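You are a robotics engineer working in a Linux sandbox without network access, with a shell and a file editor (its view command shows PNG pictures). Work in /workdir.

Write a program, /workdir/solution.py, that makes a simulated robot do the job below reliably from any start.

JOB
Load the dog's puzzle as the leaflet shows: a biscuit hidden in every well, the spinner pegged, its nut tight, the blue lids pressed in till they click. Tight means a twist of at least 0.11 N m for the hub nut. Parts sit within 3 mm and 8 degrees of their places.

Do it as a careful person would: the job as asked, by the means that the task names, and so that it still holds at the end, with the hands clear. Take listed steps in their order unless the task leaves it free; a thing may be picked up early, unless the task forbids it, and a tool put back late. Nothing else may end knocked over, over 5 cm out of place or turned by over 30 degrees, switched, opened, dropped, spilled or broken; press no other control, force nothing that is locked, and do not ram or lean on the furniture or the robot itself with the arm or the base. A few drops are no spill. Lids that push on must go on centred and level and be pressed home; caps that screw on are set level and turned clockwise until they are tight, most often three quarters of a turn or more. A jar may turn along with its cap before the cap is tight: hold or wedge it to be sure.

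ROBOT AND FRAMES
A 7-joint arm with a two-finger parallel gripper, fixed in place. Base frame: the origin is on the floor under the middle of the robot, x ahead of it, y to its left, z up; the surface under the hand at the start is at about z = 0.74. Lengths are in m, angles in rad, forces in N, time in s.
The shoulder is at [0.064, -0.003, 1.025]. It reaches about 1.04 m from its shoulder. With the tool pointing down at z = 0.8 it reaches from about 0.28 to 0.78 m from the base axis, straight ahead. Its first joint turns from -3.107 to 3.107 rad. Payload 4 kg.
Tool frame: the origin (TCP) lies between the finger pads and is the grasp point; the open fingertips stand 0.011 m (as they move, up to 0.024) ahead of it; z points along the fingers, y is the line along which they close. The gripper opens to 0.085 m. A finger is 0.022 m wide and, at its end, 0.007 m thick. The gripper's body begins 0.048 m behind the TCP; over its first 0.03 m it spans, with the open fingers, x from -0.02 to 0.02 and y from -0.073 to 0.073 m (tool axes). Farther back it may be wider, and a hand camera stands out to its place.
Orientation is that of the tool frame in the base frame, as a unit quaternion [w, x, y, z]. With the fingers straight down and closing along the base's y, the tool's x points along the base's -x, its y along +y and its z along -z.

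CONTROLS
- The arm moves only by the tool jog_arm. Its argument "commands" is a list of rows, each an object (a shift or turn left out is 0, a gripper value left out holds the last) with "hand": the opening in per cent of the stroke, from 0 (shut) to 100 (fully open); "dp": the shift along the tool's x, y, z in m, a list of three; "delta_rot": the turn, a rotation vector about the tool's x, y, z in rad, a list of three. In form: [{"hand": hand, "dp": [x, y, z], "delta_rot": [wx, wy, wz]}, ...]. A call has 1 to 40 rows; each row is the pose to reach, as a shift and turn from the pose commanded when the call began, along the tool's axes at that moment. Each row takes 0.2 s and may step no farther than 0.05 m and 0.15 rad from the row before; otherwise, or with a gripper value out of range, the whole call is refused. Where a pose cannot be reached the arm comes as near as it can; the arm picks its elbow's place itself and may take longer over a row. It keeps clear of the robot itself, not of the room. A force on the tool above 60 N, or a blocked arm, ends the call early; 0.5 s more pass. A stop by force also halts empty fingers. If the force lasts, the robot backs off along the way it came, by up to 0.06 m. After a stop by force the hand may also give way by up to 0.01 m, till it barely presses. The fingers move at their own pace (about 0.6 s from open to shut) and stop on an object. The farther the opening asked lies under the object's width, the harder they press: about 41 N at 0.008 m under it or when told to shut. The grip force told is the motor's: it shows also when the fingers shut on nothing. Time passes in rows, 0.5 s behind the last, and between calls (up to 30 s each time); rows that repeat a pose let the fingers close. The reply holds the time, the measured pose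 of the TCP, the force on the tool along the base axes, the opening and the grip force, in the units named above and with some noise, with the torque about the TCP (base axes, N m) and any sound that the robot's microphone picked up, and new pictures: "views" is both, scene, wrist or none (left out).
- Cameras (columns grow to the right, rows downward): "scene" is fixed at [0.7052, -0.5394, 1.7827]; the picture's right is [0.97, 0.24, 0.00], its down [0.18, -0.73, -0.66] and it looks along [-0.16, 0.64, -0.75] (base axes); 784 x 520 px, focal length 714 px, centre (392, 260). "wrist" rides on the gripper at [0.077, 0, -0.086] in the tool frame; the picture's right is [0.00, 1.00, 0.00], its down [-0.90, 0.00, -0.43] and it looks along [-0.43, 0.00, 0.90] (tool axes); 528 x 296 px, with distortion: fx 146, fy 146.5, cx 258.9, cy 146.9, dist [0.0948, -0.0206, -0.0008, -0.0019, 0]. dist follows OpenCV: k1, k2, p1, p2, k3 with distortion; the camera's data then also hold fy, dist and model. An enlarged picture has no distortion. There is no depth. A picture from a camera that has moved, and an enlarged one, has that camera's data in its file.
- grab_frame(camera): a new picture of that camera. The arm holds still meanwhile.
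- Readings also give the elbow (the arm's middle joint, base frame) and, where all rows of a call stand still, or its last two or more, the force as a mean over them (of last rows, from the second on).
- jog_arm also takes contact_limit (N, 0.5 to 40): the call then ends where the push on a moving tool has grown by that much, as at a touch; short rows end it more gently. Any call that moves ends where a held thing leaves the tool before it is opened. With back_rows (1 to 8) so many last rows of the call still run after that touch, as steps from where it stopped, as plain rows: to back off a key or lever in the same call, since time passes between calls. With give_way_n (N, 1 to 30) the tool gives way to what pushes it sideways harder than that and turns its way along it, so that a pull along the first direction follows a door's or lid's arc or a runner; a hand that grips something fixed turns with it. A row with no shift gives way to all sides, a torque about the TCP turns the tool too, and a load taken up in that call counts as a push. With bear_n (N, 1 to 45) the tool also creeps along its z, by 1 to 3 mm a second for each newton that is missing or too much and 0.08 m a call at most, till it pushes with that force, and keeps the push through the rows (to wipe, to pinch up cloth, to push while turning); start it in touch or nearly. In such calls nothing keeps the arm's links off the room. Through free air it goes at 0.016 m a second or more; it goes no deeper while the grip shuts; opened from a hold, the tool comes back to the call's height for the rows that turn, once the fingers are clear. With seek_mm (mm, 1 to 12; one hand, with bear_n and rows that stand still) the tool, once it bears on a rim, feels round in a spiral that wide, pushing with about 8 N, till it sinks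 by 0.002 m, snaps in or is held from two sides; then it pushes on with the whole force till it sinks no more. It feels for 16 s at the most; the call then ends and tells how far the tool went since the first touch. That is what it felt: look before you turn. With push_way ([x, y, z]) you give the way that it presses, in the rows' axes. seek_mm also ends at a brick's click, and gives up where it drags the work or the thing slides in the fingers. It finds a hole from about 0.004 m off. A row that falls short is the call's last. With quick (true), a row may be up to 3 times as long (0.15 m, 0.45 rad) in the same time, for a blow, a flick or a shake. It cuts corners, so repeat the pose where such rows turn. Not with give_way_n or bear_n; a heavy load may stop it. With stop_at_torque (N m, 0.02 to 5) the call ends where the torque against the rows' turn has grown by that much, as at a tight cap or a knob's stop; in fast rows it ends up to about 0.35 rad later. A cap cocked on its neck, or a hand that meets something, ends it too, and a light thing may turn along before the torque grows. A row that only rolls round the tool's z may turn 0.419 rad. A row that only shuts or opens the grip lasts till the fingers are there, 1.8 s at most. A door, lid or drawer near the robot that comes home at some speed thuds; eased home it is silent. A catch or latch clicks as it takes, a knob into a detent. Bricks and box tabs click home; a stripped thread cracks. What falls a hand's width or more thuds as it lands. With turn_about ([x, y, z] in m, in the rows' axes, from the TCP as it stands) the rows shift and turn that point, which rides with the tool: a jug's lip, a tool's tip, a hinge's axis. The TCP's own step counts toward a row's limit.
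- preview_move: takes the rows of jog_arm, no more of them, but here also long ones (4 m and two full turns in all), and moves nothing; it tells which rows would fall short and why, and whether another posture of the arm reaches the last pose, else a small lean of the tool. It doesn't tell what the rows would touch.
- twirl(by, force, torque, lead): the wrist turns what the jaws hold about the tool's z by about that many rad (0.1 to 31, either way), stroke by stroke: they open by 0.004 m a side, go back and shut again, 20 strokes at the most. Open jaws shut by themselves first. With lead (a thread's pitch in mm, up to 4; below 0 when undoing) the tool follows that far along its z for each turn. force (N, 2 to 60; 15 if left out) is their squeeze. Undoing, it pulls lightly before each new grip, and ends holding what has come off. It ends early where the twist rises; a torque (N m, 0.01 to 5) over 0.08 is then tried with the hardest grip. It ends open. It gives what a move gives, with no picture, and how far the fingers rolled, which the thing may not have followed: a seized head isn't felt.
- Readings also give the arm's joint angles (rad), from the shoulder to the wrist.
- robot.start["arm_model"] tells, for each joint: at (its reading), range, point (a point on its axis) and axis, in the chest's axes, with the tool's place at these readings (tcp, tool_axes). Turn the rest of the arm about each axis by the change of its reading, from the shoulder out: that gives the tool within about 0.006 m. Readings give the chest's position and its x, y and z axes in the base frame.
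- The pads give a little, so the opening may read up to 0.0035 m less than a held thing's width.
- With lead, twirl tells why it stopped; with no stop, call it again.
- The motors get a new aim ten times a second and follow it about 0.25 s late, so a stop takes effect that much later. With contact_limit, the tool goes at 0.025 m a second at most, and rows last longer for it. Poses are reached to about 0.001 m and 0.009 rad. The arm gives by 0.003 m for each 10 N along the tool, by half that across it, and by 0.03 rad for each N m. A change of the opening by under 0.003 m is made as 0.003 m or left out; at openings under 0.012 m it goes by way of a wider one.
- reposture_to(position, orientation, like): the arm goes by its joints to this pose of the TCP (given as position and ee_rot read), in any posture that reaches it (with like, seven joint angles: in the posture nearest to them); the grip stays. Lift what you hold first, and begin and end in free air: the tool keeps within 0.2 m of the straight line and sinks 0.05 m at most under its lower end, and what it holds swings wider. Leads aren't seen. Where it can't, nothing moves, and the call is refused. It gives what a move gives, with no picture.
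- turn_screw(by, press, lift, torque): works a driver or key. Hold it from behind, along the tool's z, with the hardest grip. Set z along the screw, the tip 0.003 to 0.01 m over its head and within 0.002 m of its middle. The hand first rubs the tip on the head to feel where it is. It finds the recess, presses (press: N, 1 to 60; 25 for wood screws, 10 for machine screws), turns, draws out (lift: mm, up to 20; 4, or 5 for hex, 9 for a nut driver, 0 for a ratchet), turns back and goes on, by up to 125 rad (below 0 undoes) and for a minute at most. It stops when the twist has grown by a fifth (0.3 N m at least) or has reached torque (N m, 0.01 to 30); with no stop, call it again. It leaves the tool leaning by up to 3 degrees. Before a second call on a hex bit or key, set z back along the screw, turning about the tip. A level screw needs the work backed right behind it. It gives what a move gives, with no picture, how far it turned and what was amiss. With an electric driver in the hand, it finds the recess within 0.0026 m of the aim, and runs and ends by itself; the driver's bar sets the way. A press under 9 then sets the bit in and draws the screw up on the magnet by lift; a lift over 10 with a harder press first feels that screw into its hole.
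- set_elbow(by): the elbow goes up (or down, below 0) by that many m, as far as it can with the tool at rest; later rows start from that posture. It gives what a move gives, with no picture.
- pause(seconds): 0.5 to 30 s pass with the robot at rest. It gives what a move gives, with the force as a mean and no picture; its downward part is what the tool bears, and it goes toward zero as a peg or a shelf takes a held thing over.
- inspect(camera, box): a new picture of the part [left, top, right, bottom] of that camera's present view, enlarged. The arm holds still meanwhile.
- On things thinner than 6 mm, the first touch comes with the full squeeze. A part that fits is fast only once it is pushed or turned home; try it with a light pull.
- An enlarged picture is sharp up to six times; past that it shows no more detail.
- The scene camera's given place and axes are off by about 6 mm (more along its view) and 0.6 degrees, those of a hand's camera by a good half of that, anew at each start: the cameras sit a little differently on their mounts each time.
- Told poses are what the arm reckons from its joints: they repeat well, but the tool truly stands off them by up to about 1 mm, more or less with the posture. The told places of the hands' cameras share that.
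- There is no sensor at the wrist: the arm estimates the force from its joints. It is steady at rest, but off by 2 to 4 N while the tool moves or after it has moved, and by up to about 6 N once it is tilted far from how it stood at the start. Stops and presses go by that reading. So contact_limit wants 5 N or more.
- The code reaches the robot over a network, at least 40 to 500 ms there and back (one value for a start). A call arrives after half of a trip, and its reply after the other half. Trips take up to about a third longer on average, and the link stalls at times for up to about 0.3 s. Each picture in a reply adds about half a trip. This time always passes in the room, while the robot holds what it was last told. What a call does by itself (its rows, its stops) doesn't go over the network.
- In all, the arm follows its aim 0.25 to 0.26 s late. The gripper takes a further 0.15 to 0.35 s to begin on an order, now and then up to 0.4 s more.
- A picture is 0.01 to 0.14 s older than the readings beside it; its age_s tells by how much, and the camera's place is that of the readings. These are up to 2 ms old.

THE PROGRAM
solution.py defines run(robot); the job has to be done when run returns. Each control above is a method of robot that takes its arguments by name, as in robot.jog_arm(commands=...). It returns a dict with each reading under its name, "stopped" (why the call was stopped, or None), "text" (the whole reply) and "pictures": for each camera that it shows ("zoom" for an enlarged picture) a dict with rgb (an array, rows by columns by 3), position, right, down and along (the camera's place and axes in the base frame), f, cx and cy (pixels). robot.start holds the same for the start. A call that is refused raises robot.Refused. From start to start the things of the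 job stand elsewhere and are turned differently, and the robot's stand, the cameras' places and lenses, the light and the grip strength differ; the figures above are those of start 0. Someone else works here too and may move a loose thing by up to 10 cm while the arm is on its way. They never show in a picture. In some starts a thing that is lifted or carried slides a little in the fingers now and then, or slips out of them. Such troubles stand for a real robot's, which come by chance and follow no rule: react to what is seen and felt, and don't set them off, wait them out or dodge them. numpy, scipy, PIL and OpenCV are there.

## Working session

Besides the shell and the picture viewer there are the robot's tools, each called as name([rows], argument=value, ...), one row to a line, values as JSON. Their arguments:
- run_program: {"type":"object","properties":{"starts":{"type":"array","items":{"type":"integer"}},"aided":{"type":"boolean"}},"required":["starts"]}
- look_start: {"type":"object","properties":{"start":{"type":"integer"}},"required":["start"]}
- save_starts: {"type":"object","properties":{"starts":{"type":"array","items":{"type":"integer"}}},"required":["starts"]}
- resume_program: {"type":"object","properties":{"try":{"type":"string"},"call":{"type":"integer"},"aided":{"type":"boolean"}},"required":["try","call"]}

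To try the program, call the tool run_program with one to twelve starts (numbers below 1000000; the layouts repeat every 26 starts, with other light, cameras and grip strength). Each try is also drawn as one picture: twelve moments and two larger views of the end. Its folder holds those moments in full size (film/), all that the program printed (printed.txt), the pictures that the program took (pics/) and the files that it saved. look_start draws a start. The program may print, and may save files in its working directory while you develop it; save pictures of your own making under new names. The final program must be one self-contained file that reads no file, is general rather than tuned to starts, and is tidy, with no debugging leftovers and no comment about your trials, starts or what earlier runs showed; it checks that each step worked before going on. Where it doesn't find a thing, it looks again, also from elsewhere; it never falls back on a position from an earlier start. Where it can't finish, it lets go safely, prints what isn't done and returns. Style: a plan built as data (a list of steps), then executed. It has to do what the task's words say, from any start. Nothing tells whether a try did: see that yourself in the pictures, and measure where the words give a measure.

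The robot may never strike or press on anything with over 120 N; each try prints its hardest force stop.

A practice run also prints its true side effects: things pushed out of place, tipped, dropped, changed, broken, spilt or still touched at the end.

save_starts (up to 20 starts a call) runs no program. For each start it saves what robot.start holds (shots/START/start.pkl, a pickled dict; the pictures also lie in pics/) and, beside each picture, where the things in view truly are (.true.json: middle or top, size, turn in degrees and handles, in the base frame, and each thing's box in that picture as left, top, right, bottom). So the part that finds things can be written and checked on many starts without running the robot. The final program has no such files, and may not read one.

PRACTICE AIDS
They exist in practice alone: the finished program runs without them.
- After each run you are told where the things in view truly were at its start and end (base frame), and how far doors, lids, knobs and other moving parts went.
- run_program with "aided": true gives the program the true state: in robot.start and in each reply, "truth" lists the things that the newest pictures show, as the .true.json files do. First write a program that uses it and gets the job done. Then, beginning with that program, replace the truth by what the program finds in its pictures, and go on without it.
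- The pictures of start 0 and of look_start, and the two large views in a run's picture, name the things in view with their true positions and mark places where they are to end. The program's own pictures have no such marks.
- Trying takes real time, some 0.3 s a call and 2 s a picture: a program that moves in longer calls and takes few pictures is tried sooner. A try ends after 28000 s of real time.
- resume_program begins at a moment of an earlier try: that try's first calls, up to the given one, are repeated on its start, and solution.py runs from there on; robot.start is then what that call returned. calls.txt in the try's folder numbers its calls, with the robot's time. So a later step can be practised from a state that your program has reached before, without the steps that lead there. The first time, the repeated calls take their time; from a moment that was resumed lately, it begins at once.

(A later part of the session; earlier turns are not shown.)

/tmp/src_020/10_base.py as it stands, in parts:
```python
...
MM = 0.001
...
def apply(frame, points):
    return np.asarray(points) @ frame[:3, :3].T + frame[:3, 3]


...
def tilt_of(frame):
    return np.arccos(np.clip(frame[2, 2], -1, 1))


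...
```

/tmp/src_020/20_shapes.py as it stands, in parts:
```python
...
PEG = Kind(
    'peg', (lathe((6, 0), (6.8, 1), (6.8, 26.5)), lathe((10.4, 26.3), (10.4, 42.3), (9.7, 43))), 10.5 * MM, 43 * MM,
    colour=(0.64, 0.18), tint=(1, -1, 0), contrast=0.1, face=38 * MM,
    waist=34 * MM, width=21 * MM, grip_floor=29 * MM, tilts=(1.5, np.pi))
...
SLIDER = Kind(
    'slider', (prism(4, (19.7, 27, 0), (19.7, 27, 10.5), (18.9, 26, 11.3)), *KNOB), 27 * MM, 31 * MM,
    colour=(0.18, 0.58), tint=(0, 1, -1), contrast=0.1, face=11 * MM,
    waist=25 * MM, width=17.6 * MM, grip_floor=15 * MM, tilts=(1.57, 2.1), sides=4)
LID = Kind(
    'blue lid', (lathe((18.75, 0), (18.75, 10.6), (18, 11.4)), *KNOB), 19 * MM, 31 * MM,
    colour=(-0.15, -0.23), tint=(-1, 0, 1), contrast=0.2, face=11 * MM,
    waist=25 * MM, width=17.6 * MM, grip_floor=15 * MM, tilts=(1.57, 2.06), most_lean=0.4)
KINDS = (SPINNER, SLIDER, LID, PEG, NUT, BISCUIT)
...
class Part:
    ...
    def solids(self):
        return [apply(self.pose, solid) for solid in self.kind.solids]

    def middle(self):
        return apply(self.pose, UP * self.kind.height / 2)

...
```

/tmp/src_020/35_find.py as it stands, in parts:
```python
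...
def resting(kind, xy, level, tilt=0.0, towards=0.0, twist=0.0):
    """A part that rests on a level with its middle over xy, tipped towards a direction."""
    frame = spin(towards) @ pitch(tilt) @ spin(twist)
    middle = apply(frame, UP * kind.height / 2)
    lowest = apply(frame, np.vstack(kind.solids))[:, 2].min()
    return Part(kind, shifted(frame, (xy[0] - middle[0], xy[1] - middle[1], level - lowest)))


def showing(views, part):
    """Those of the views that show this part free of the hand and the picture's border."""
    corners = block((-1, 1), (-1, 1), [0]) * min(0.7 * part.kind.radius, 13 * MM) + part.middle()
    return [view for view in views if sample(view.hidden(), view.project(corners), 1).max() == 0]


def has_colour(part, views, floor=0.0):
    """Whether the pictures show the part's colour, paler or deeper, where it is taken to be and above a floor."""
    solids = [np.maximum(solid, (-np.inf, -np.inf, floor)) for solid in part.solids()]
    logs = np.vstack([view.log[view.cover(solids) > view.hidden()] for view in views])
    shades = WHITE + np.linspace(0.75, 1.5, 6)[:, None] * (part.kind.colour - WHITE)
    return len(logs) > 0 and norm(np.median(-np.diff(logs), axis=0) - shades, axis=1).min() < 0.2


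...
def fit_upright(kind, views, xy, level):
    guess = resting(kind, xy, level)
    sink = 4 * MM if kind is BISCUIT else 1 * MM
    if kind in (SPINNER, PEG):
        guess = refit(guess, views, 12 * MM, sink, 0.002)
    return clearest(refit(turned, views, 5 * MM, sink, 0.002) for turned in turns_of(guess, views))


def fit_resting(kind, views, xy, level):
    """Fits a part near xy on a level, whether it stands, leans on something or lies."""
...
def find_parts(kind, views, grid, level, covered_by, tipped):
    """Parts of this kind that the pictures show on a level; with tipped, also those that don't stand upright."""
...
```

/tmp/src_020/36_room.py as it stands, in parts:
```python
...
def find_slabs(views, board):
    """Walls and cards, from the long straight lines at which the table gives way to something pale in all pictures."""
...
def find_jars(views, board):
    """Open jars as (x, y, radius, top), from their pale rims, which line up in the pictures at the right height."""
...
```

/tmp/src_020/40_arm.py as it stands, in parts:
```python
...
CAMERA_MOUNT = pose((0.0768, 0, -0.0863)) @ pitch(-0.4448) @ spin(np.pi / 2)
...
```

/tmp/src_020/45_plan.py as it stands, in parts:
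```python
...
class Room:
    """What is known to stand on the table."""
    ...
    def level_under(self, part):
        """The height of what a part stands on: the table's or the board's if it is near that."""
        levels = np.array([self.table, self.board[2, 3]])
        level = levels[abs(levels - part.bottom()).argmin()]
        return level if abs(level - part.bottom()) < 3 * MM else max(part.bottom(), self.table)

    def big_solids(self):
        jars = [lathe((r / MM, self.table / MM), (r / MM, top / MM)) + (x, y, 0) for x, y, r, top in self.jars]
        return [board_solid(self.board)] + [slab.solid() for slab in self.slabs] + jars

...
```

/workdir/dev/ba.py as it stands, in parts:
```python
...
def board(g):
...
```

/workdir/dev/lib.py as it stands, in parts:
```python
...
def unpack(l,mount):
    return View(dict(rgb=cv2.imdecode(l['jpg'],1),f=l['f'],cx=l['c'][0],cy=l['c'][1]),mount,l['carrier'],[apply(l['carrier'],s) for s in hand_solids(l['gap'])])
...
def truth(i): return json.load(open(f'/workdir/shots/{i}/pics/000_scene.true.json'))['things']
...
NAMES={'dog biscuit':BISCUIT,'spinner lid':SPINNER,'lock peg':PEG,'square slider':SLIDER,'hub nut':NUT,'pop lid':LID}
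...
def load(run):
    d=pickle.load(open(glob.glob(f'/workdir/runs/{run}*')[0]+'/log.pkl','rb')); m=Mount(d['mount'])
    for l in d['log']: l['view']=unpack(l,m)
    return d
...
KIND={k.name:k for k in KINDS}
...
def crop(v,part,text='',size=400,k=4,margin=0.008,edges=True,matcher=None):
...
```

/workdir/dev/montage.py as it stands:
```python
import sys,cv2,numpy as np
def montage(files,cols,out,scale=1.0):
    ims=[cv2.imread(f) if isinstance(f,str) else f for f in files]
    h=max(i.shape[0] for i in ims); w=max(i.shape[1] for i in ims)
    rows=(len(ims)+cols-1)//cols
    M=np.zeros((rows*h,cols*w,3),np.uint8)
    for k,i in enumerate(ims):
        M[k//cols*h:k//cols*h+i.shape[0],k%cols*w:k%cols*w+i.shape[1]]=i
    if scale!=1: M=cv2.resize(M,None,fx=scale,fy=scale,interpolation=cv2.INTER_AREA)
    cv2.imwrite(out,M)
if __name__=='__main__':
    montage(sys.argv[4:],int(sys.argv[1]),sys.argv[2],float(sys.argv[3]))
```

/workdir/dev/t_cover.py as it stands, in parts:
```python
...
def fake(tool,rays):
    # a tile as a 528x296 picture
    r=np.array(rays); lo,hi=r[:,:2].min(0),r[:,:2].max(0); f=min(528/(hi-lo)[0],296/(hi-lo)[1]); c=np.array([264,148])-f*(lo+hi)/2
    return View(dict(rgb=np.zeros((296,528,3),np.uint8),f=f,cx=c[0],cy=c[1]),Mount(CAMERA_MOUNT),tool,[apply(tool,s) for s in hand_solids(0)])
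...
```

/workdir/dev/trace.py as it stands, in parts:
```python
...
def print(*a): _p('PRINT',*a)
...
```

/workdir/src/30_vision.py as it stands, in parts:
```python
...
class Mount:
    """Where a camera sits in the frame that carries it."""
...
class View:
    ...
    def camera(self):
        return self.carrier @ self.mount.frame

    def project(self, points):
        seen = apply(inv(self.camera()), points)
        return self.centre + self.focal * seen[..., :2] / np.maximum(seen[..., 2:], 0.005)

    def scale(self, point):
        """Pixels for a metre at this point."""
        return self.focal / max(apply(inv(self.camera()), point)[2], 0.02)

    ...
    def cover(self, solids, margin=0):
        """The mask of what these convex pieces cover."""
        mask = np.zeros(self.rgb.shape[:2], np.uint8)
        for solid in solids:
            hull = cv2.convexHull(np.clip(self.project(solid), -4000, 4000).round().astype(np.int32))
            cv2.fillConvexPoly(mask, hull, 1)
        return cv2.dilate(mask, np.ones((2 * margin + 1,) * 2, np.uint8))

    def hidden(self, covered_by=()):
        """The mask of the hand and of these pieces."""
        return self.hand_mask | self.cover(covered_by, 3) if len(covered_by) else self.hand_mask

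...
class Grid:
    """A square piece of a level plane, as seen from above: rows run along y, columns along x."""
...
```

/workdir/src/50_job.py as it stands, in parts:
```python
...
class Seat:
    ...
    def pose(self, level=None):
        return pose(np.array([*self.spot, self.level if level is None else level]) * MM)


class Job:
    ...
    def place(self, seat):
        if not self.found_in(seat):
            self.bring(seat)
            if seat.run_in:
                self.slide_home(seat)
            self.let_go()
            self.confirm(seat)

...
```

```bash
cd /workdir/dev && cat > t_exam.py <<'EOF'
exec(open('lib.py').read())
np.set_printoptions(precision=2)
def things(l):
    t=l['truth']; return t['things'] if isinstance(t,dict) else t
def cases(run):
    d=load(run); L=d['log']; i=0; out=[]
    while i<len(L):
        if L[i]['tag']=='examine':
            idx=[i]
            if i+1<len(L) and L[i+1]['tag']=='examine' and L[i+1]['call']-L[i]['call']<8 and len(L[i+1]['loose'])==len(L[i]['loose']): idx.append(i+1)
            if idx[-1]+1<len(L) and L[idx[-1]+1]['tag']=='pick': idx.append(idx[-1]+1)
            v=L[i]['view']; parts=[Part(KIND[n],p) for n,p in L[i]['loose']]
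            p=min(parts,key=lambda p:norm(v.project(p.middle())-np.array(v.rgb.shape[1::-1])/2))
            tr=[t for t in things(L[i]) if NAMES.get(t['name']) is p.kind and 'centre' in t]
            t=min(tr,key=lambda t:norm(np.array(t['centre'])-p.middle())) if tr else None
            real=t is not None and norm(np.array(t['centre'])-p.middle())<0.012
            out.append(dict(run=run,idx=idx,views=[L[k]['view'] for k in idx],tags=[L[k]['tag'] for k in idx],part=p,true=t if real else None,board=L[i]['board']))
            i=idx[-1]+1
        else: i+=1
    return out
if __name__=='__main__':
  for run in sys.argv[1:]:
    for c in cases(run):
        p=c['part']; room=Room(c['board']); level=room.level_under(p)
        V=[v for v,t in zip(c['views'],c['tags']) if t=='examine']
        if len(V)<2: continue
        row=[]
        for DRIFT in (1e-6,0.1*MM,0.2*MM,0.4*MM,0.8*MM):
            f=fit_resting(p.kind,V[:1],p.middle()[:2],level)
            f=fit_resting(p.kind,V,f.middle()[:2],level)
            e=(np.array(c['true']['centre'])-f.middle())*1000 if c['true'] else None
            row.append(f"{f.share:.2f} t{np.degrees(tilt_of(f.pose)):3.0f} "+(f"{norm(e[:2]):.1f} {e[2]:+.1f}" if e is not None else ''))
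        print(run[4:],c['idx'],p.kind.name,'REAL t%s'%c['true']['tilt'] if c['true'] else 'phantom',*row,sep=' | ',flush=True)
EOF
(python t_exam.py 020_start31 020_start33 020_start38 > /tmp/a.txt &  python t_exam.py 020_start35 020_start51 > /tmp/b.txt; wait); grep -h REAL /tmp/a.txt /tmp/b.txt; grep -h phantom /tmp/a.txt /tmp/b.txt | cut -d'|' -f1,2,5- | sort -t'|' -k6 -r | head -14
```

```text
start31 | [21, 22] | biscuit | REAL t0 | 0.57 t  0 2.5 -2.8 | 0.58 t  0 2.4 -2.4 | 0.66 t  0 2.3 -2.1 | 0.63 t  0 2.4 -2.2 | 0.59 t  0 2.4 -1.8
start31 | [28, 29, 30] | biscuit | REAL t0 | 0.67 t  0 1.9 -3.2 | 0.70 t  0 1.9 -3.1 | 0.71 t  0 1.9 -2.9 | 0.71 t  0 1.9 -2.4 | 0.68 t  0 1.8 -1.4
start31 | [37, 38, 39] | biscuit | REAL t0 | 0.80 t  0 1.7 -3.7 | 0.80 t  0 1.6 -3.6 | 0.80 t  0 1.6 -3.5 | 0.78 t  0 1.5 -3.2 | 0.78 t  0 1.4 -2.7
start31 | [58, 59, 60] | biscuit | REAL t0 | 0.75 t  0 1.8 -2.8 | 0.74 t  0 1.8 -2.8 | 0.73 t  0 1.8 -2.8 | 0.74 t  0 1.8 -2.7 | 0.72 t  0 1.8 -2.5
start31 | [94, 95, 96] | biscuit | REAL t0 | 0.74 t  0 1.9 -2.9 | 0.75 t  0 1.9 -2.9 | 0.75 t  0 1.8 -2.6 | 0.77 t  0 1.8 -2.3 | 0.80 t  0 1.7 -1.8
start31 | [103, 104, 105] | biscuit | REAL t0 | 0.75 t  0 1.9 -2.5 | 0.81 t  0 1.8 -2.6 | 0.78 t  0 1.7 -2.6 | 0.77 t  0 1.6 -2.4 | 0.77 t  0 1.6 -2.1
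start31 | [136, 137] | biscuit | REAL t0 | 0.65 t 10 3.0 -4.1 | 0.65 t  1 2.5 -4.0 | 0.86 t  1 2.5 -3.9 | 0.86 t  1 2.6 -3.9 | 0.85 t  1 2.6 -3.9
start31 | [207, 208, 209] | biscuit | REAL t0 | 0.74 t  0 1.3 -1.8 | 0.73 t  0 1.3 -1.8 | 0.73 t  0 1.3 -1.8 | 0.72 t  0 1.3 -1.7 | 0.72 t  0 1.4 -1.0
start31 | [284, 285, 286] | biscuit | REAL t0 | 0.75 t  0 2.3 -3.4 | 0.81 t  0 2.3 -3.4 | 0.83 t  0 2.4 -3.5 | 0.81 t  0 2.4 -3.3 | 0.82 t  0 2.3 -2.7
start31 | [389, 390, 391] | biscuit | REAL t0 | 0.67 t  0 2.3 -2.4 | 0.68 t  0 2.4 -2.4 | 0.70 t  0 2.4 -2.4 | 0.68 t  0 2.4 -2.5 | 0.61 t  0 2.3 -2.0
start33 | [43, 44, 45] | spinner | REAL t0 | 0.92 t  0 0.3 -0.2 | 0.92 t  0 0.3 -0.2 | 0.92 t  0 0.3 -0.1 | 0.93 t  0 0.3 -0.1 | 0.93 t  0 0.3 -0.2
start38 | [76, 77, 78] | slider | REAL t0 | 0.85 t  0 0.6 -0.4 | 0.85 t  0 0.6 -0.3 | 0.86 t  0 0.6 -0.1 | 0.86 t  0 0.6 +0.0 | 0.86 t  0 0.6 +0.1
start38 | [85, 86, 87] | slider | REAL t118 | 0.94 t118 0.7 -0.9 | 0.95 t118 0.7 -0.9 | 0.95 t118 0.6 -0.8 | 0.95 t118 0.6 -0.6 | 0.95 t118 0.6 -0.3
start38 | [93, 94, 95] | slider | REAL t118 | 0.94 t118 0.3 -1.0 | 0.94 t118 0.4 -1.0 | 0.95 t118 0.4 -0.9 | 0.95 t118 0.4 -0.7 | 0.96 t118 0.5 -0.5
start38 | [113, 114, 115] | slider | REAL t118 | 0.86 t118 0.1 -0.5 | 0.82 t118 0.1 -0.5 | 0.81 t117 0.1 -0.4 | 0.81 t117 0.1 -0.5 | 0.80 t117 0.1 -0.3
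start38 | [133, 134, 135] | slider | REAL t118 | 0.90 t118 0.6 -0.7 | 0.89 t118 0.6 -0.7 | 0.91 t118 0.6 -0.7 | 0.95 t118 0.6 -0.6 | 0.96 t118 0.5 -0.4
start38 | [153, 154, 155] | slider | REAL t118 | 0.94 t118 0.5 -1.5 | 0.94 t118 0.5 -1.4 | 0.94 t118 0.5 -1.2 | 0.95 t118 0.5 -0.9 | 0.96 t118 0.4 -0.4
start38 | [173, 174, 175] | slider | REAL t118 | 0.93 t118 0.5 -0.8 | 0.95 t118 0.5 -0.9 | 0.94 t118 0.4 -0.9 | 0.93 t118 0.4 -0.8 | 0.96 t118 0.2 -0.4
start38 | [193, 194, 195] | slider | REAL t118 | 0.95 t118 0.9 -0.2 | 0.95 t118 0.9 -0.3 | 0.94 t118 0.9 -0.4 | 0.94 t118 0.9 -0.4 | 0.95 t118 0.9 -0.2
start38 | [213, 214, 215] | slider | REAL t118 | 0.96 t118 0.6 -0.5 | 0.96 t118 0.7 -0.4 | 0.96 t118 0.7 -0.4 | 0.96 t118 0.7 -0.4 | 0.96 t118 0.7 -0.3
start38 | [233, 234, 235] | slider | REAL t118 | 0.93 t118 0.9 -1.0 | 0.93 t118 0.9 -0.9 | 0.82 t117 0.9 -0.5 | 0.78 t117 0.8 -0.3 | 0.81 t117 0.8 -0.2
start38 | [253, 254, 255] | slider | REAL t118 | 0.88 t118 0.5 -0.4 | 0.87 t118 0.5 -0.4 | 0.87 t118 0.5 -0.3 | 0.87 t118 0.4 -0.1 | 0.87 t118 0.3 +0.2
start35 | [28, 29, 30] | biscuit | REAL t0 | 0.71 t  0 0.5 -3.4 | 0.71 t  0 0.5 -3.2 | 0.73 t  0 0.4 -2.9 | 0.76 t  0 0.1 -2.1 | 0.75 t  0 0.2 -1.1
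start35 | [39, 40, 41] | biscuit | REAL t0 | 0.80 t  0 1.3 -1.8 | 0.81 t  0 1.4 -1.8 | 0.80 t  0 1.4 -1.5 | 0.79 t  0 1.4 -1.3 | 0.80 t  0 1.4 -1.1
start35 | [74, 75] | biscuit | REAL t0 | 0.57 t  9 1.2 +0.4 | 0.59 t  8 1.2 +0.2 | 0.59 t  9 1.2 +0.4 | 0.52 t  0 0.9 +0.5 | 0.48 t  0 1.6 +2.8
start35 | [81, 82, 83] | biscuit | REAL t31 | 0.61 t 31 0.7 -0.4 | 0.67 t 31 0.6 -0.6 | 0.84 t 31 0.4 -0.4 | 0.85 t 31 0.4 -0.4 | 0.86 t 31 0.4 -0.3
start35 | [92, 93] | biscuit | REAL t28 | 0.60 t 29 0.9 -1.2 | 0.59 t 29 0.9 -1.3 | 0.59 t 29 0.7 -1.1 | 0.85 t 29 0.9 -1.0 | 0.90 t 28 1.0 -1.0
start35 | [134, 135, 136] | biscuit | REAL t0 | 0.68 t  0 0.4 -2.0 | 0.70 t  0 0.3 -1.9 | 0.69 t  0 0.3 -1.7 | 0.71 t  0 0.2 -1.2 | 0.71 t  0 0.2 -0.7
start35 | [219, 220, 221] | biscuit | REAL t0 | 0.70 t  0 0.4 -1.4 | 0.69 t  0 0.4 -1.3 | 0.70 t  0 0.4 -1.1 | 0.69 t  0 0.4 -0.4 | 0.72 t  0 0.5 +1.4
start35 | [228, 229, 230] | biscuit | REAL t0 | 0.80 t  0 0.7 -0.8 | 0.81 t  0 0.7 -0.9 | 0.80 t  0 0.7 -0.9 | 0.80 t  0 0.7 -1.0 | 0.80 t  0 0.7 -1.0
start35 | [239, 240] | biscuit | REAL t28 | 0.48 t 30 1.1 -0.2 | 0.58 t 28 1.0 -0.7 | 0.58 t 30 1.1 -0.1 | 0.90 t 28 1.3 -0.8 | 0.89 t 28 1.3 -1.2
start35 | [311, 312] | biscuit | REAL t28 | 0.60 t 29 1.1 -1.3 | 0.58 t 29 1.1 -1.2 | 0.60 t 29 0.9 -1.2 | 0.86 t 28 1.1 -1.2 | 0.93 t 29 1.2 -1.4
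start51 | [27, 28, 29] | biscuit | REAL t0 | 0.63 t  0 1.8 -0.3 | 0.64 t  0 1.7 -0.2 | 0.67 t  0 1.7 +0.0 | 0.70 t  0 1.6 +0.3 | 0.61 t  0 1.5 +1.9
start51 | [32, 33] | biscuit | REAL t0 | 0.56 t  0 1.6 -0.6 | 0.58 t  0 1.6 -0.4 | 0.71 t  0 1.5 -0.1 | 0.73 t  0 1.5 +0.2 | 0.70 t  0 1.4 +0.8
start51 | [52, 53, 54] | biscuit | REAL t0 | 0.77 t  0 1.2 +0.2 | 0.80 t  0 1.2 +0.0 | 0.81 t  0 1.1 -0.0 | 0.81 t  0 1.1 +0.1 | 0.80 t  0 1.1 +0.1
start51 | [84, 85, 86] | biscuit | REAL t0 | 0.77 t  0 1.4 +0.2 | 0.78 t  0 1.5 +0.2 | 0.80 t  0 1.6 -0.0 | 0.80 t  0 1.7 -0.3 | 0.80 t  0 1.7 -0.3
start51 | [119, 120, 121] | biscuit | REAL t0 | 0.62 t  0 1.8 +1.1 | 0.72 t  0 1.7 +1.2 | 0.81 t  0 1.8 +1.1 | 0.80 t  0 2.0 +1.0 | 0.82 t  0 2.2 +0.7
start51 | [139, 140, 141] | biscuit | REAL t0 | 0.64 t  0 1.6 +0.8 | 0.64 t  0 1.6 +0.7 | 0.63 t  0 1.7 +0.6 | 0.65 t  0 1.7 +0.7 | 0.64 t  0 1.7 +1.3
start51 | [160, 161, 162] | biscuit | REAL t22 | 0.81 t 22 1.6 +1.9 | 0.83 t 22 1.5 +1.9 | 0.83 t 22 1.5 +1.7 | 0.83 t 22 1.6 +1.3 | 0.82 t 22 1.7 +1.0
start51 | [234, 235, 236] | biscuit | REAL t0 | 0.61 t  0 1.6 -0.7 | 0.60 t  0 1.6 -0.7 | 0.60 t  0 1.6 -0.7 | 0.56 t  0 1.6 -0.2 | 0.55 t  0 1.7 +1.1
start51 | [243, 244, 245] | biscuit | REAL t0 | 0.61 t  0 1.4 +1.1 | 0.61 t  0 1.4 +1.1 | 0.74 t  0 1.7 +1.2 | 0.76 t  0 1.9 +1.0 | 0.77 t  0 2.0 +0.9
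start51 | [251, 252, 253] | biscuit | REAL t0 | 0.76 t  0 1.2 +0.2 | 0.77 t  0 1.2 +0.2 | 0.77 t  0 1.2 +0.3 | 0.76 t  0 1.2 +0.6 | 0.76 t  0 1.1 +0.8
start35 | [105, 106] | 0.52 t 25  | 0.41 t  0  | 0.53 t 29  | 0.63 t 27  | 0.64 t 24 
start35 | [156, 157] | 0.38 t  0  | 0.51 t 29  | 0.53 t 29  | 0.62 t 29  | 0.63 t 24 
start51 | [188, 189] | 0.57 t 32  | 0.62 t 33  | 0.57 t 32  | 0.60 t 23  | 0.63 t 20 
start31 | [162, 163] | 0.46 t 88  | 0.46 t 88  | 0.47 t 88  | 0.51 t 89  | 0.50 t 90 
start31 | [190, 191] | 0.48 t 33  | 0.46 t 32  | 0.48 t 31  | 0.50 t 30  | 0.44 t  0 
start51 | [112, 113] | 0.44 t  0  | 0.44 t  0  | 0.44 t  0  | 0.49 t  0  | 0.46 t  0 
start35 | [260, 261] | 0.42 t  0  | 0.40 t  0  | 0.41 t  0  | 0.48 t  0  | 0.50 t  0 
start51 | [192, 193] | 0.45 t  0  | 0.44 t  0  | 0.44 t  0  | 0.48 t  0  | 0.46 t  0 
start51 | [108, 109] | 0.46 t  0  | 0.46 t  0  | 0.47 t  0  | 0.48 t  0  | 0.46 t  0 
start31 | [51, 52] | 0.38 t  0  | 0.38 t  0  | 0.40 t  0  | 0.41 t  0  | 0.38 t  0 
start31 | [183, 184] | 0.33 t 88  | 0.38 t 90  | 0.39 t 90  | 0.38 t 90  | 0.36 t 89 
start35 | [130, 131] | 0.40 t  0  | 0.50 t 14  | 0.46 t  0  | 0.38 t  0  | 0.66 t  0 
start35 | [212, 213] | 0.43 t 89  | 0.45 t 89  | 0.40 t 90  | 0.36 t 88  | 0.43 t 90 
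start51 | [39, 40] | 0.29 t  0  | 0.28 t  0  | 0.29 t  0  | 0.36 t  0  | 0.36 t  0 
```

```bash
cd /workdir/dev && cat > /tmp/v1.py <<'EOF'
exec(open('t_exam.py').read().split("if __name__")[0])
ims=[]
for run,firsts in (('020_start31',(21,389)),('020_start35',(74,134)),('020_start51',(139,234))):
    for c in cases(run):
        if c['idx'][0] in firsts:
            p=c['part']; level=Room(c['board']).level_under(p)
            V=c['views'][:2]
            for v in V:
                f=fit_resting(p.kind,[v],p.middle()[:2],level)
                ims.append(crop(v,f,f"{run[9:]} {c['idx'][0]} {f.share:.2f} sc{v.scale(f.middle())/1000:.1f}",size=380,k=4))
montage(ims,4,'/workdir/tmp/m.png',1.0)
EOF
python /tmp/v1.py
```

```text
(no output)
```

View /workdir/tmp/m.png

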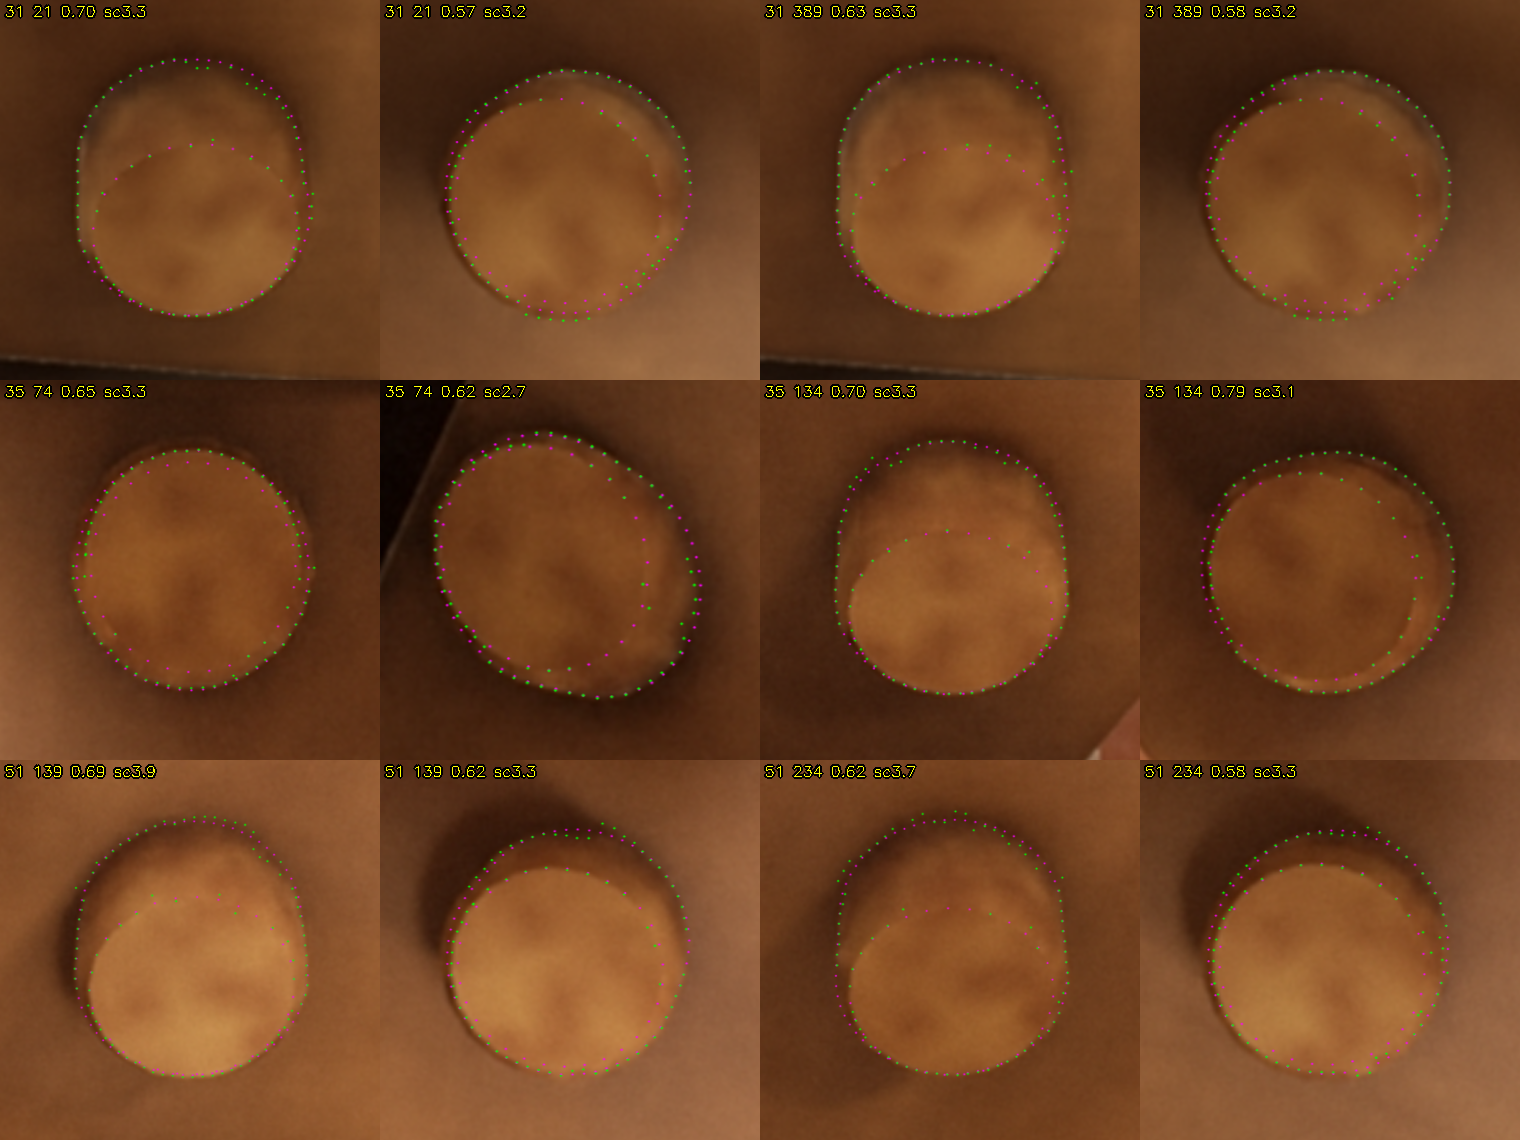

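```bash
cd /workdir/dev && cat > t_find3.py <<'EOF'
exec(open('lib.py').read())
np.set_printoptions(precision=2)
DRIFT=float(sys.argv[1])*MM
for run in sys.argv[2:]:
    d=load(run); st=int(run.split('start')[1]); L=d['log']
    tiles=[l['view'] for l in L if l['tag']=='tile'][:12]; board=[l for l in L if l['tag']=='tile'][0]['board']
    room=Room(board); wide=[l['view'] for l in L if l['tag']=='wide'][:3]
    room.slabs,room.jars=find_slabs(wide,board),find_jars(wide,board)
    grid=Grid(room.place[:3,3],0.56,2*MM); tp=[(NAMES[t['name']],t) for t in truth(st%26) if t['name'] in NAMES]; t0=time.time(); out=[]
    for kind in KINDS:
        found=find_parts(kind,tiles,grid,room.table,room.big_solids(),False)
        real=[];fake=[]
        for k,t in tp:
            if k is kind:
                c=[p.share for p in found if norm(np.array(t['centre'][:2])-p.middle()[:2])<0.008]
                real.append(f"{max(c):.2f}" if c else f"MISS(t{t['tilt']})")
        for p in found:
            if min(norm(np.array(t['centre'][:2])-p.middle()[:2]) for k,t in tp if k is kind)>=0.008: fake.append(f'{p.share:.2f}')
        out.append(f"{kind.name[:4]} {' '.join(sorted(real)[:4])}"+(f" FAKE {' '.join(fake)}" if fake else ''))
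    print(st,*out,f'{time.time()-t0:.0f}s',sep=' | ',flush=True)
EOF
R="020_start26 020_start27 020_start29 020_start31 020_start33 020_start35 020_start38 020_start51"
(python t_find3.py 0.001 $R > /tmp/a.txt & python t_find3.py 0.4 $R > /tmp/b.txt; wait); cat /tmp/a.txt; echo; cat /tmp/b.txt
```

```text
26 | spin 0.85 | slid 0.55 0.67 | blue 0.67 0.82 0.88 | peg 0.85 | nut 0.94 | bisc 0.63 0.67 0.74 0.75 | 3s
27 | spin 0.49 | slid 0.59 0.60 | blue 0.55 0.58 0.60 | peg 0.68 | nut 0.80 | bisc 0.45 0.50 0.57 0.57 | 3s
29 | spin 0.69 | slid 0.80 0.81 | blue 0.68 0.70 0.75 | peg 0.85 | nut 1.00 | bisc 0.60 0.65 0.67 0.68 | 3s

26 | spin 0.87 | slid 0.58 0.70 | blue 0.63 0.85 0.88 | peg 0.82 | nut 0.94 | bisc 0.42 0.63 0.70 0.72 | 3s
27 | spin 0.67 | slid 0.60 0.64 | blue 0.54 0.55 0.70 | peg 0.79 | nut 0.80 | bisc 0.50 0.53 0.62 0.62 | 3s
29 | spin 0.84 | slid 0.81 0.84 | blue 0.73 0.76 0.79 | peg 0.86 | nut 1.00 | bisc 0.64 0.68 0.69 0.75 | 3s
31 | spin 0.90 | slid 0.69 MISS(t0) | blue 0.44 MISS(t0) MISS(t0) | peg 0.65 | nut 0.61 FAKE 0.46 | bisc 0.44 0.44 0.47 0.47 | 3s
33 | spin 0.87 | slid 0.66 0.94 | blue 0.75 0.83 0.98 | peg 0.87 | nut 0.99 | bisc 0.62 0.64 0.65 0.69 | 3s
35 | spin 0.55 | slid 0.57 MISS(t0) | blue 0.44 0.46 0.49 | peg 0.60 | nut 0.69 | bisc 0.43 0.46 0.51 0.53 | 3s
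38 | spin 0.80 | slid 0.73 0.77 | blue 0.72 0.91 0.95 | peg 0.88 | nut 0.99 | bisc 0.46 0.63 0.67 0.67 | 3s
51 | spin 0.81 | slid 0.65 0.68 | blue 0.82 0.84 0.94 | peg MISS(t0) | nut 0.89 | bisc 0.42 0.46 0.58 0.61 | 3s
```

```bash
cd /workdir/dev && free -g | head -2 && cat > /tmp/v2.py <<'EOF'
exec(open('lib.py').read())
np.set_printoptions(precision=2)
ims=[]
for run,kinds in (('020_start31',(SLIDER,LID)),('020_start35',(SLIDER,)),('020_start51',(PEG,))):
    d=pickle.load(open(f'/workdir/runs/{run}/log.pkl','rb')); m=Mount(d['mount']); st=int(run.split('start')[1]); L=[l for l in d['log'] if l['tag']=='tile'][:12]
    tiles=[unpack(l,m) for l in L]; room=Room(L[0]['board'])
    for t in truth(st%26):
        kind=NAMES.get(t['name'])
        if kind in kinds:
            g=resting(kind,t['centre'],room.table); near=showing(tiles,g)
            f=fit_upright(kind,near,t['centre'],room.table)
            logs = np.vstack([view.log[view.cover(f.solids()) > view.hidden()] for view in near])
            print(st,kind.name,round(f.share,2),(f.middle()-t['centre'])*1000,has_colour(g,near),has_colour(f,near),np.median(-np.diff(logs), axis=0),[round(fit_upright(kind,[v],t['centre'],room.table).share,2) for v in near],[((fit_upright(kind,[v],t['centre'],room.table).middle()-t['centre'])*1000).round(1) for v in near])
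            if f.share<0.5: ims+=[crop(v,f,f'{st} {f.share:.2f} sc{v.scale(f.middle())/1000:.1f}',size=300,k=6) for v in near[:3]]
montage(ims,6,'/workdir/tmp/m.png',1.0)
EOF
python /tmp/v2.py
```

```text
               total        used        free      shared  buff/cache   available
Mem:               3           0           3           0           0           3
31 slider 0.67 [ 0.63 -2.56  1.36] True True [0.15 0.68] [np.float64(0.91), np.float64(0.98)] [array([-0.8, -1.4,  2.3]), array([ 2.6, -2.3,  2.5])]
31 slider 0.41 [ 0.67 -2.28  1.77] True True [0.14 0.62] [np.float64(0.76), np.float64(0.63), np.float64(0.49)] [array([-3.5, -0.9,  2.3]), array([ 0.3, -2.3,  2.5]), array([ 3.5, -0.9,  2.6])]
31 blue lid 0.45 [2.17 1.59 2.34] True True [-0.11 -0.17] [np.float64(0.79), np.float64(0.82)] [array([-3.7,  1.6,  2.4]), array([2.2, 1.5, 2.5])]
31 blue lid 0.35 [ 1.27 -0.42  2.66] True True [-0.11 -0.19] [np.float64(0.78), np.float64(0.69), np.float64(0.57)] [array([-6.2,  1.3,  2.1]), array([-1.7,  1. ,  2.5]), array([ 1.4, -0.1,  2.4])]
31 blue lid 0.42 [ 2.48 -0.75  2.96] True True [-0.09 -0.15] [np.float64(0.74), np.float64(0.5), np.float64(0.62)] [array([-4.7,  0.3,  2.3]), array([-0.3,  0.3,  2.4]), array([ 2.7, -0.2,  2.4])]
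35 slider 0.48 [ 1.54 -0.97 -0.18] True True [0.16 0.56] [np.float64(0.53), np.float64(1.0), np.float64(0.66)] [array([ 4.7, -0. ,  1. ]), array([ 2.4, -1.2,  0.7]), array([-0.1, -1.8,  0.8])]
35 slider 0.59 [ 4.35 -2.11  0.82] True True [0.16 0.6 ] [np.float64(0.79), np.float64(0.98), np.float64(0.69)] [array([ 7.3, -1.6,  1.2]), array([ 4.4, -2.2,  1. ]), array([ 3.9, -1.7,  0.8])]
51 peg 0.76 [-0.11 -0.61 -0.69] True True [0.59 0.22] [np.float64(1.0), np.float64(1.0), np.float64(0.55)] [array([-0.2, -0.7, -0.7]), array([-0.1, -0.6, -0.5]), array([ 1.3, -1.6, -0.6])]
```

View /workdir/tmp/m.png

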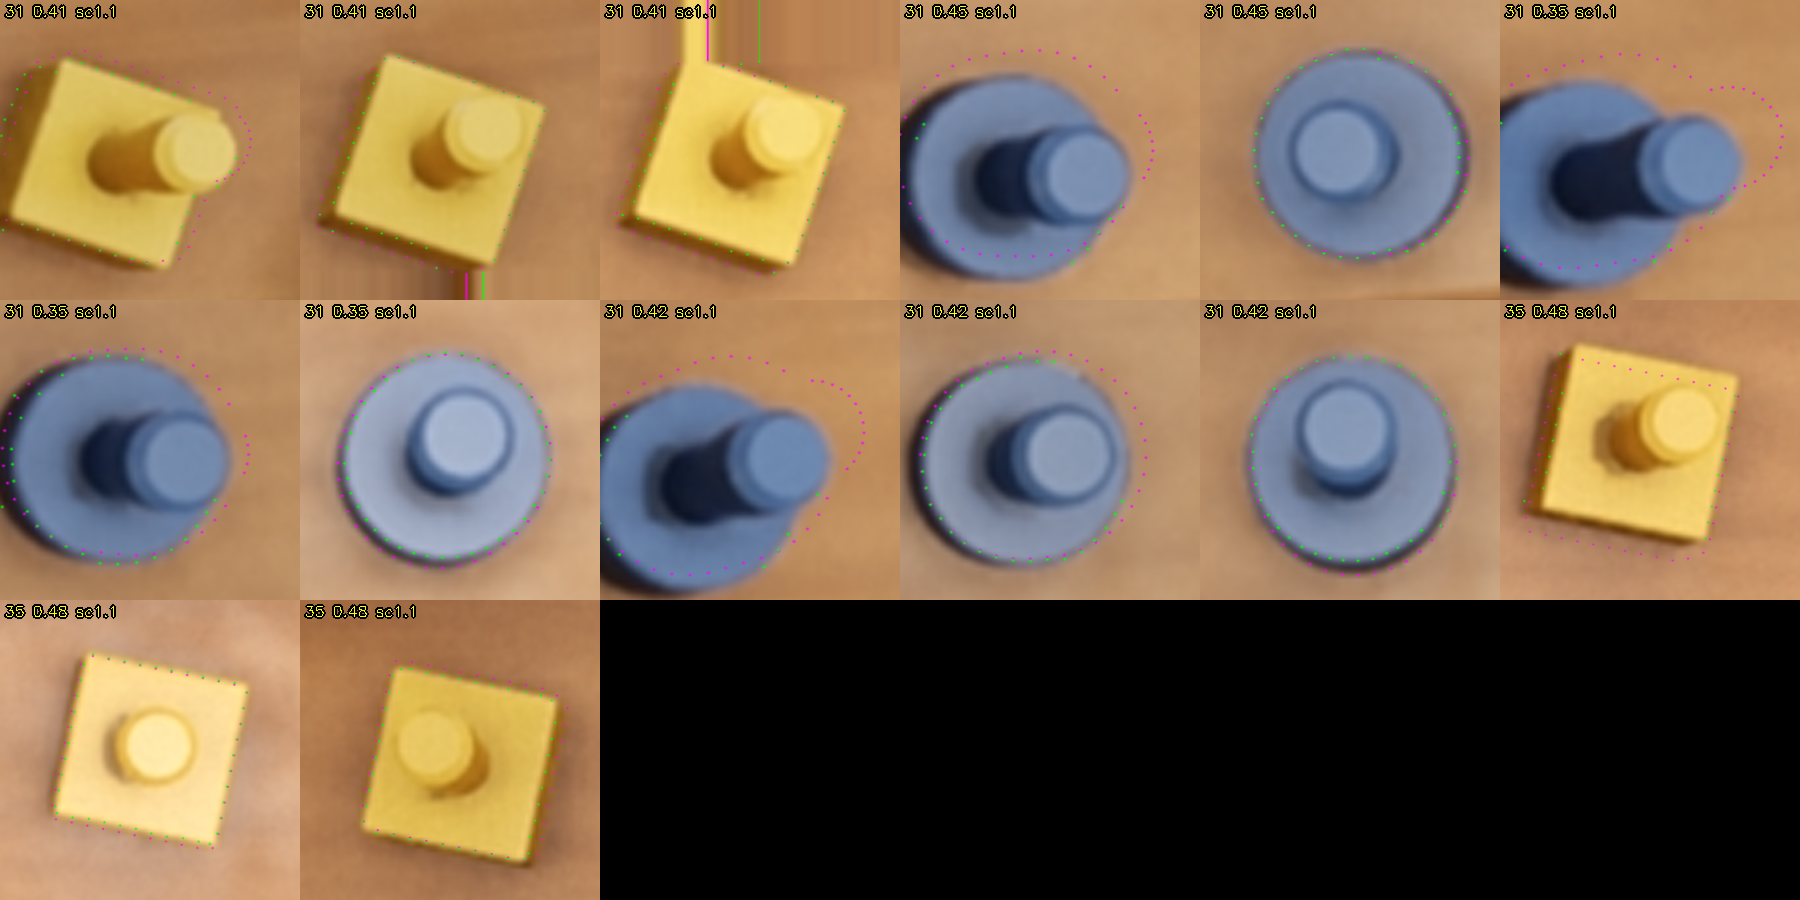

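```bash
cd /workdir/dev && cat > t_bundle.py <<'EOF'
exec(open('lib.py').read())
from scipy.optimize import least_squares
np.set_printoptions(precision=1)
for run in sys.argv[1:]:
    d=pickle.load(open(f'/workdir/runs/{run}/log.pkl','rb')); m=Mount(d['mount']); st=int(run.split('start')[1]); L=[l for l in d['log'] if l['tag']=='tile'][:12]
    tiles=[unpack(l,m) for l in L]; room=Room(L[0]['board']); obs=[]
    ts=L[-1]['truth']; ts=ts['things'] if isinstance(ts,dict) else ts
    tb=[t for t in truth(st%26) if 'board' in t['name']][0]
    for t in truth(st%26):
        kind=NAMES.get(t['name'])
        if kind is None or t['tilt']>2: continue
        g=resting(kind,t['centre'],room.table)
        for k,v in enumerate(tiles):
            if showing([v],g):
                f=fit_upright(kind,[v],t['centre'],room.table)
                if f.share>0.7: obs.append((k,np.array(t['centre']),v.project(f.middle())))
    def res(x,mode):
        o=[]
        for k,P,px in obs:
            v=tiles[k]; f0=v.focal; cam=v.camera()
            cam=cam@pose(x[:3],x[3:6])
            if mode>=2: cam=cam@pose(turn=x[7+3*(k//4):10+3*(k//4)])
            s=apply(inv(cam),P); o+=list((v.centre+f0*(1+x[6]*(mode==1))*s[:2]/s[2]-px)/v.scale(P)*1000)
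        return np.r_[o,x[:3]/0.003*0.3,x[3:6]/0.01*0.3,x[6]/0.02*0.3,x[7:]/0.003*0.3]
    print(st,len(obs),'board z est',round(room.board[2,3]*1000,1),'true',tb.get('top',tb.get('centre')),'mount',(inv(CAMERA_MOUNT)@m.frame)[:3,3]*1000,'rms0',np.sqrt(np.mean(res(np.zeros(16),0)[:-16]**2)).round(2))
    for mode in (0,1,2):
        r=least_squares(res,np.zeros(16),args=(mode,),loss='soft_l1',f_scale=0.5,x_scale=0.001)
        print('   ',mode,'rms',np.sqrt(np.mean(r.fun[:-16]**2)).round(2),'t',r.x[:3]*1000,'r',r.x[3:6]*1000,'f%',(r.x[6]*100).round(2),r.x[7:]*1000 if mode==2 else '')
EOF
python t_bundle.py 020_start{26,27,29,31,33,35,38,51}
```

```text
26 27 board z est 774.2 true [0.543, 0.39, 0.774] mount [ 0.6 -1.5  2.7] rms0 0.77
    0 rms 0.41 t [ 0.1 -0.4  0.4] r [-1.7 -1.   3.1] f% 0.0 
    1 rms 0.41 t [ 0.1 -0.4  1.3] r [-1.7 -1.   3.1] f% -0.23 
    2 rms 0.37 t [0.2 0.1 0.7] r [-0.6 -1.1  2.8] f% -0.0 [-0.1  0.6 -0.3 -0.1 -0.6 -0.2  0.2 -0.1  0.8]
27 30 board z est 774.8 true [0.612, 0.21, 0.774] mount [0.4 4.6 4.6] rms0 2.16
    0 rms 0.54 t [-0.4  0.1  1. ] r [-2.8 -3.2  6.3] f% 0.0 
    1 rms 0.54 t [-0.4  0.1  1.7] r [-2.8 -3.2  6.3] f% -0.17 
    2 rms 0.41 t [-0.5  0.4  1.2] r [-2.1 -2.7  5.4] f% 0.0 [-1.3  0.1  0.1  0.3  0.1 -0.2  0.8 -0.5  0.5]
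29 32 board z est 774.0 true [0.628, 0.444, 0.774] mount [-0.2 -0.8 -8.2] rms0 1.11
    0 rms 0.3 t [0.6 0.3 0.6] r [ 0.5 -3.3  2.1] f% 0.0 
    1 rms 0.3 t [0.6 0.3 0.5] r [ 0.5 -3.3  2.1] f% 0.02 
    2 rms 0.28 t [0.6 0.2 0.5] r [ 0.4 -3.2  1.9] f% -0.0 [-0.2 -0.1  0.4  0.2 -0.2 -0.   0.   0.  -0.2]
31 23 board z est 775.7 true [0.512, 0.332, 0.774] mount [-5.   0.1 -3.1] rms0 2.76
    0 rms 1.08 t [ 1.7 -0.4  0.5] r [ -4.1  -0.6 -11. ] f% 0.0 
    1 rms 1.07 t [ 1.6 -0.5  4.1] r [ -4.2  -0.4 -11. ] f% -0.88 
    2 rms 0.41 t [-1.1  0.8  1.7] r [-0.7  3.8 -9.5] f% 0.0 [ 2.2  3.1  0.1 -1.2  0.  -0.8 -1.  -2.7  0. ]
33 34 board z est 773.8 true [0.657, 0.093, 0.774] mount [-0.4  1.9 -0.5] rms0 0.44
    0 rms 0.34 t [-0.2  0.5  0.4] r [ 1.4  0.3 -1. ] f% 0.0 
    1 rms 0.34 t [-0.2  0.5  0.9] r [ 1.4  0.3 -1. ] f% -0.12 
    2 rms 0.32 t [-0.2  0.4  0.5] r [ 1.4  0.2 -1. ] f% -0.0 [ 0.1  0.2  0.4 -0.1 -0.2 -0.1  0.2  0.1 -0.3]
35 20 board z est 774.2 true [0.689, 0.138, 0.774] mount [-1.8 -0.9  0.4] rms0 3.79
    0 rms 0.63 t [ 0.6 -1.  -0.1] r [-5.9 -6.1 12.4] f% 0.0 
    1 rms 0.62 t [ 0.6 -0.9 -1. ] r [-5.8 -6.1 12.4] f% 0.24 
    2 rms 0.31 t [1.7 0.2 0.9] r [-2.8 -7.4 11.1] f% -0.0 [-0.8  1.4  0.5 -0.3 -0.2  0.4  0.9 -1.9 -0.1]
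38 31 board z est 774.0 true [0.552, 0.481, 0.774] mount [ 1.8  1.9 -0.2] rms0 0.88
    0 rms 0.49 t [-0.1  0.1  0.4] r [-0.4 -1.2 -1.3] f% 0.0 
    1 rms 0.49 t [-0.1  0.1  2. ] r [-0.5 -1.2 -1.3] f% -0.39 
    2 rms 0.4 t [-0.1 -0.4  0.5] r [-1.5 -0.9 -2. ] f% -0.0 [-0.5  0.9 -0.  -0.5 -0.7 -0.3  0.8 -0.2  0.2]
51 23 board z est 772.7 true [0.47, 0.502, 0.774] mount [-2.3  0.4 10.3] rms0 1.01
    0 rms 0.42 t [-0.6  0.4 -0.7] r [-1.1  0.2 -3.1] f% 0.0 
    1 rms 0.42 t [-0.6  0.4  1.8] r [-1.3  0.1 -3.1] f% -0.63 
    2 rms 0.39 t [-0.4  0.5 -0.8] r [-0.9 -0.3 -3. ] f% -0.0 [ 0.1  0.1  0.5  0.5 -0.2 -0.3 -0.6  0.2 -0.5]
```

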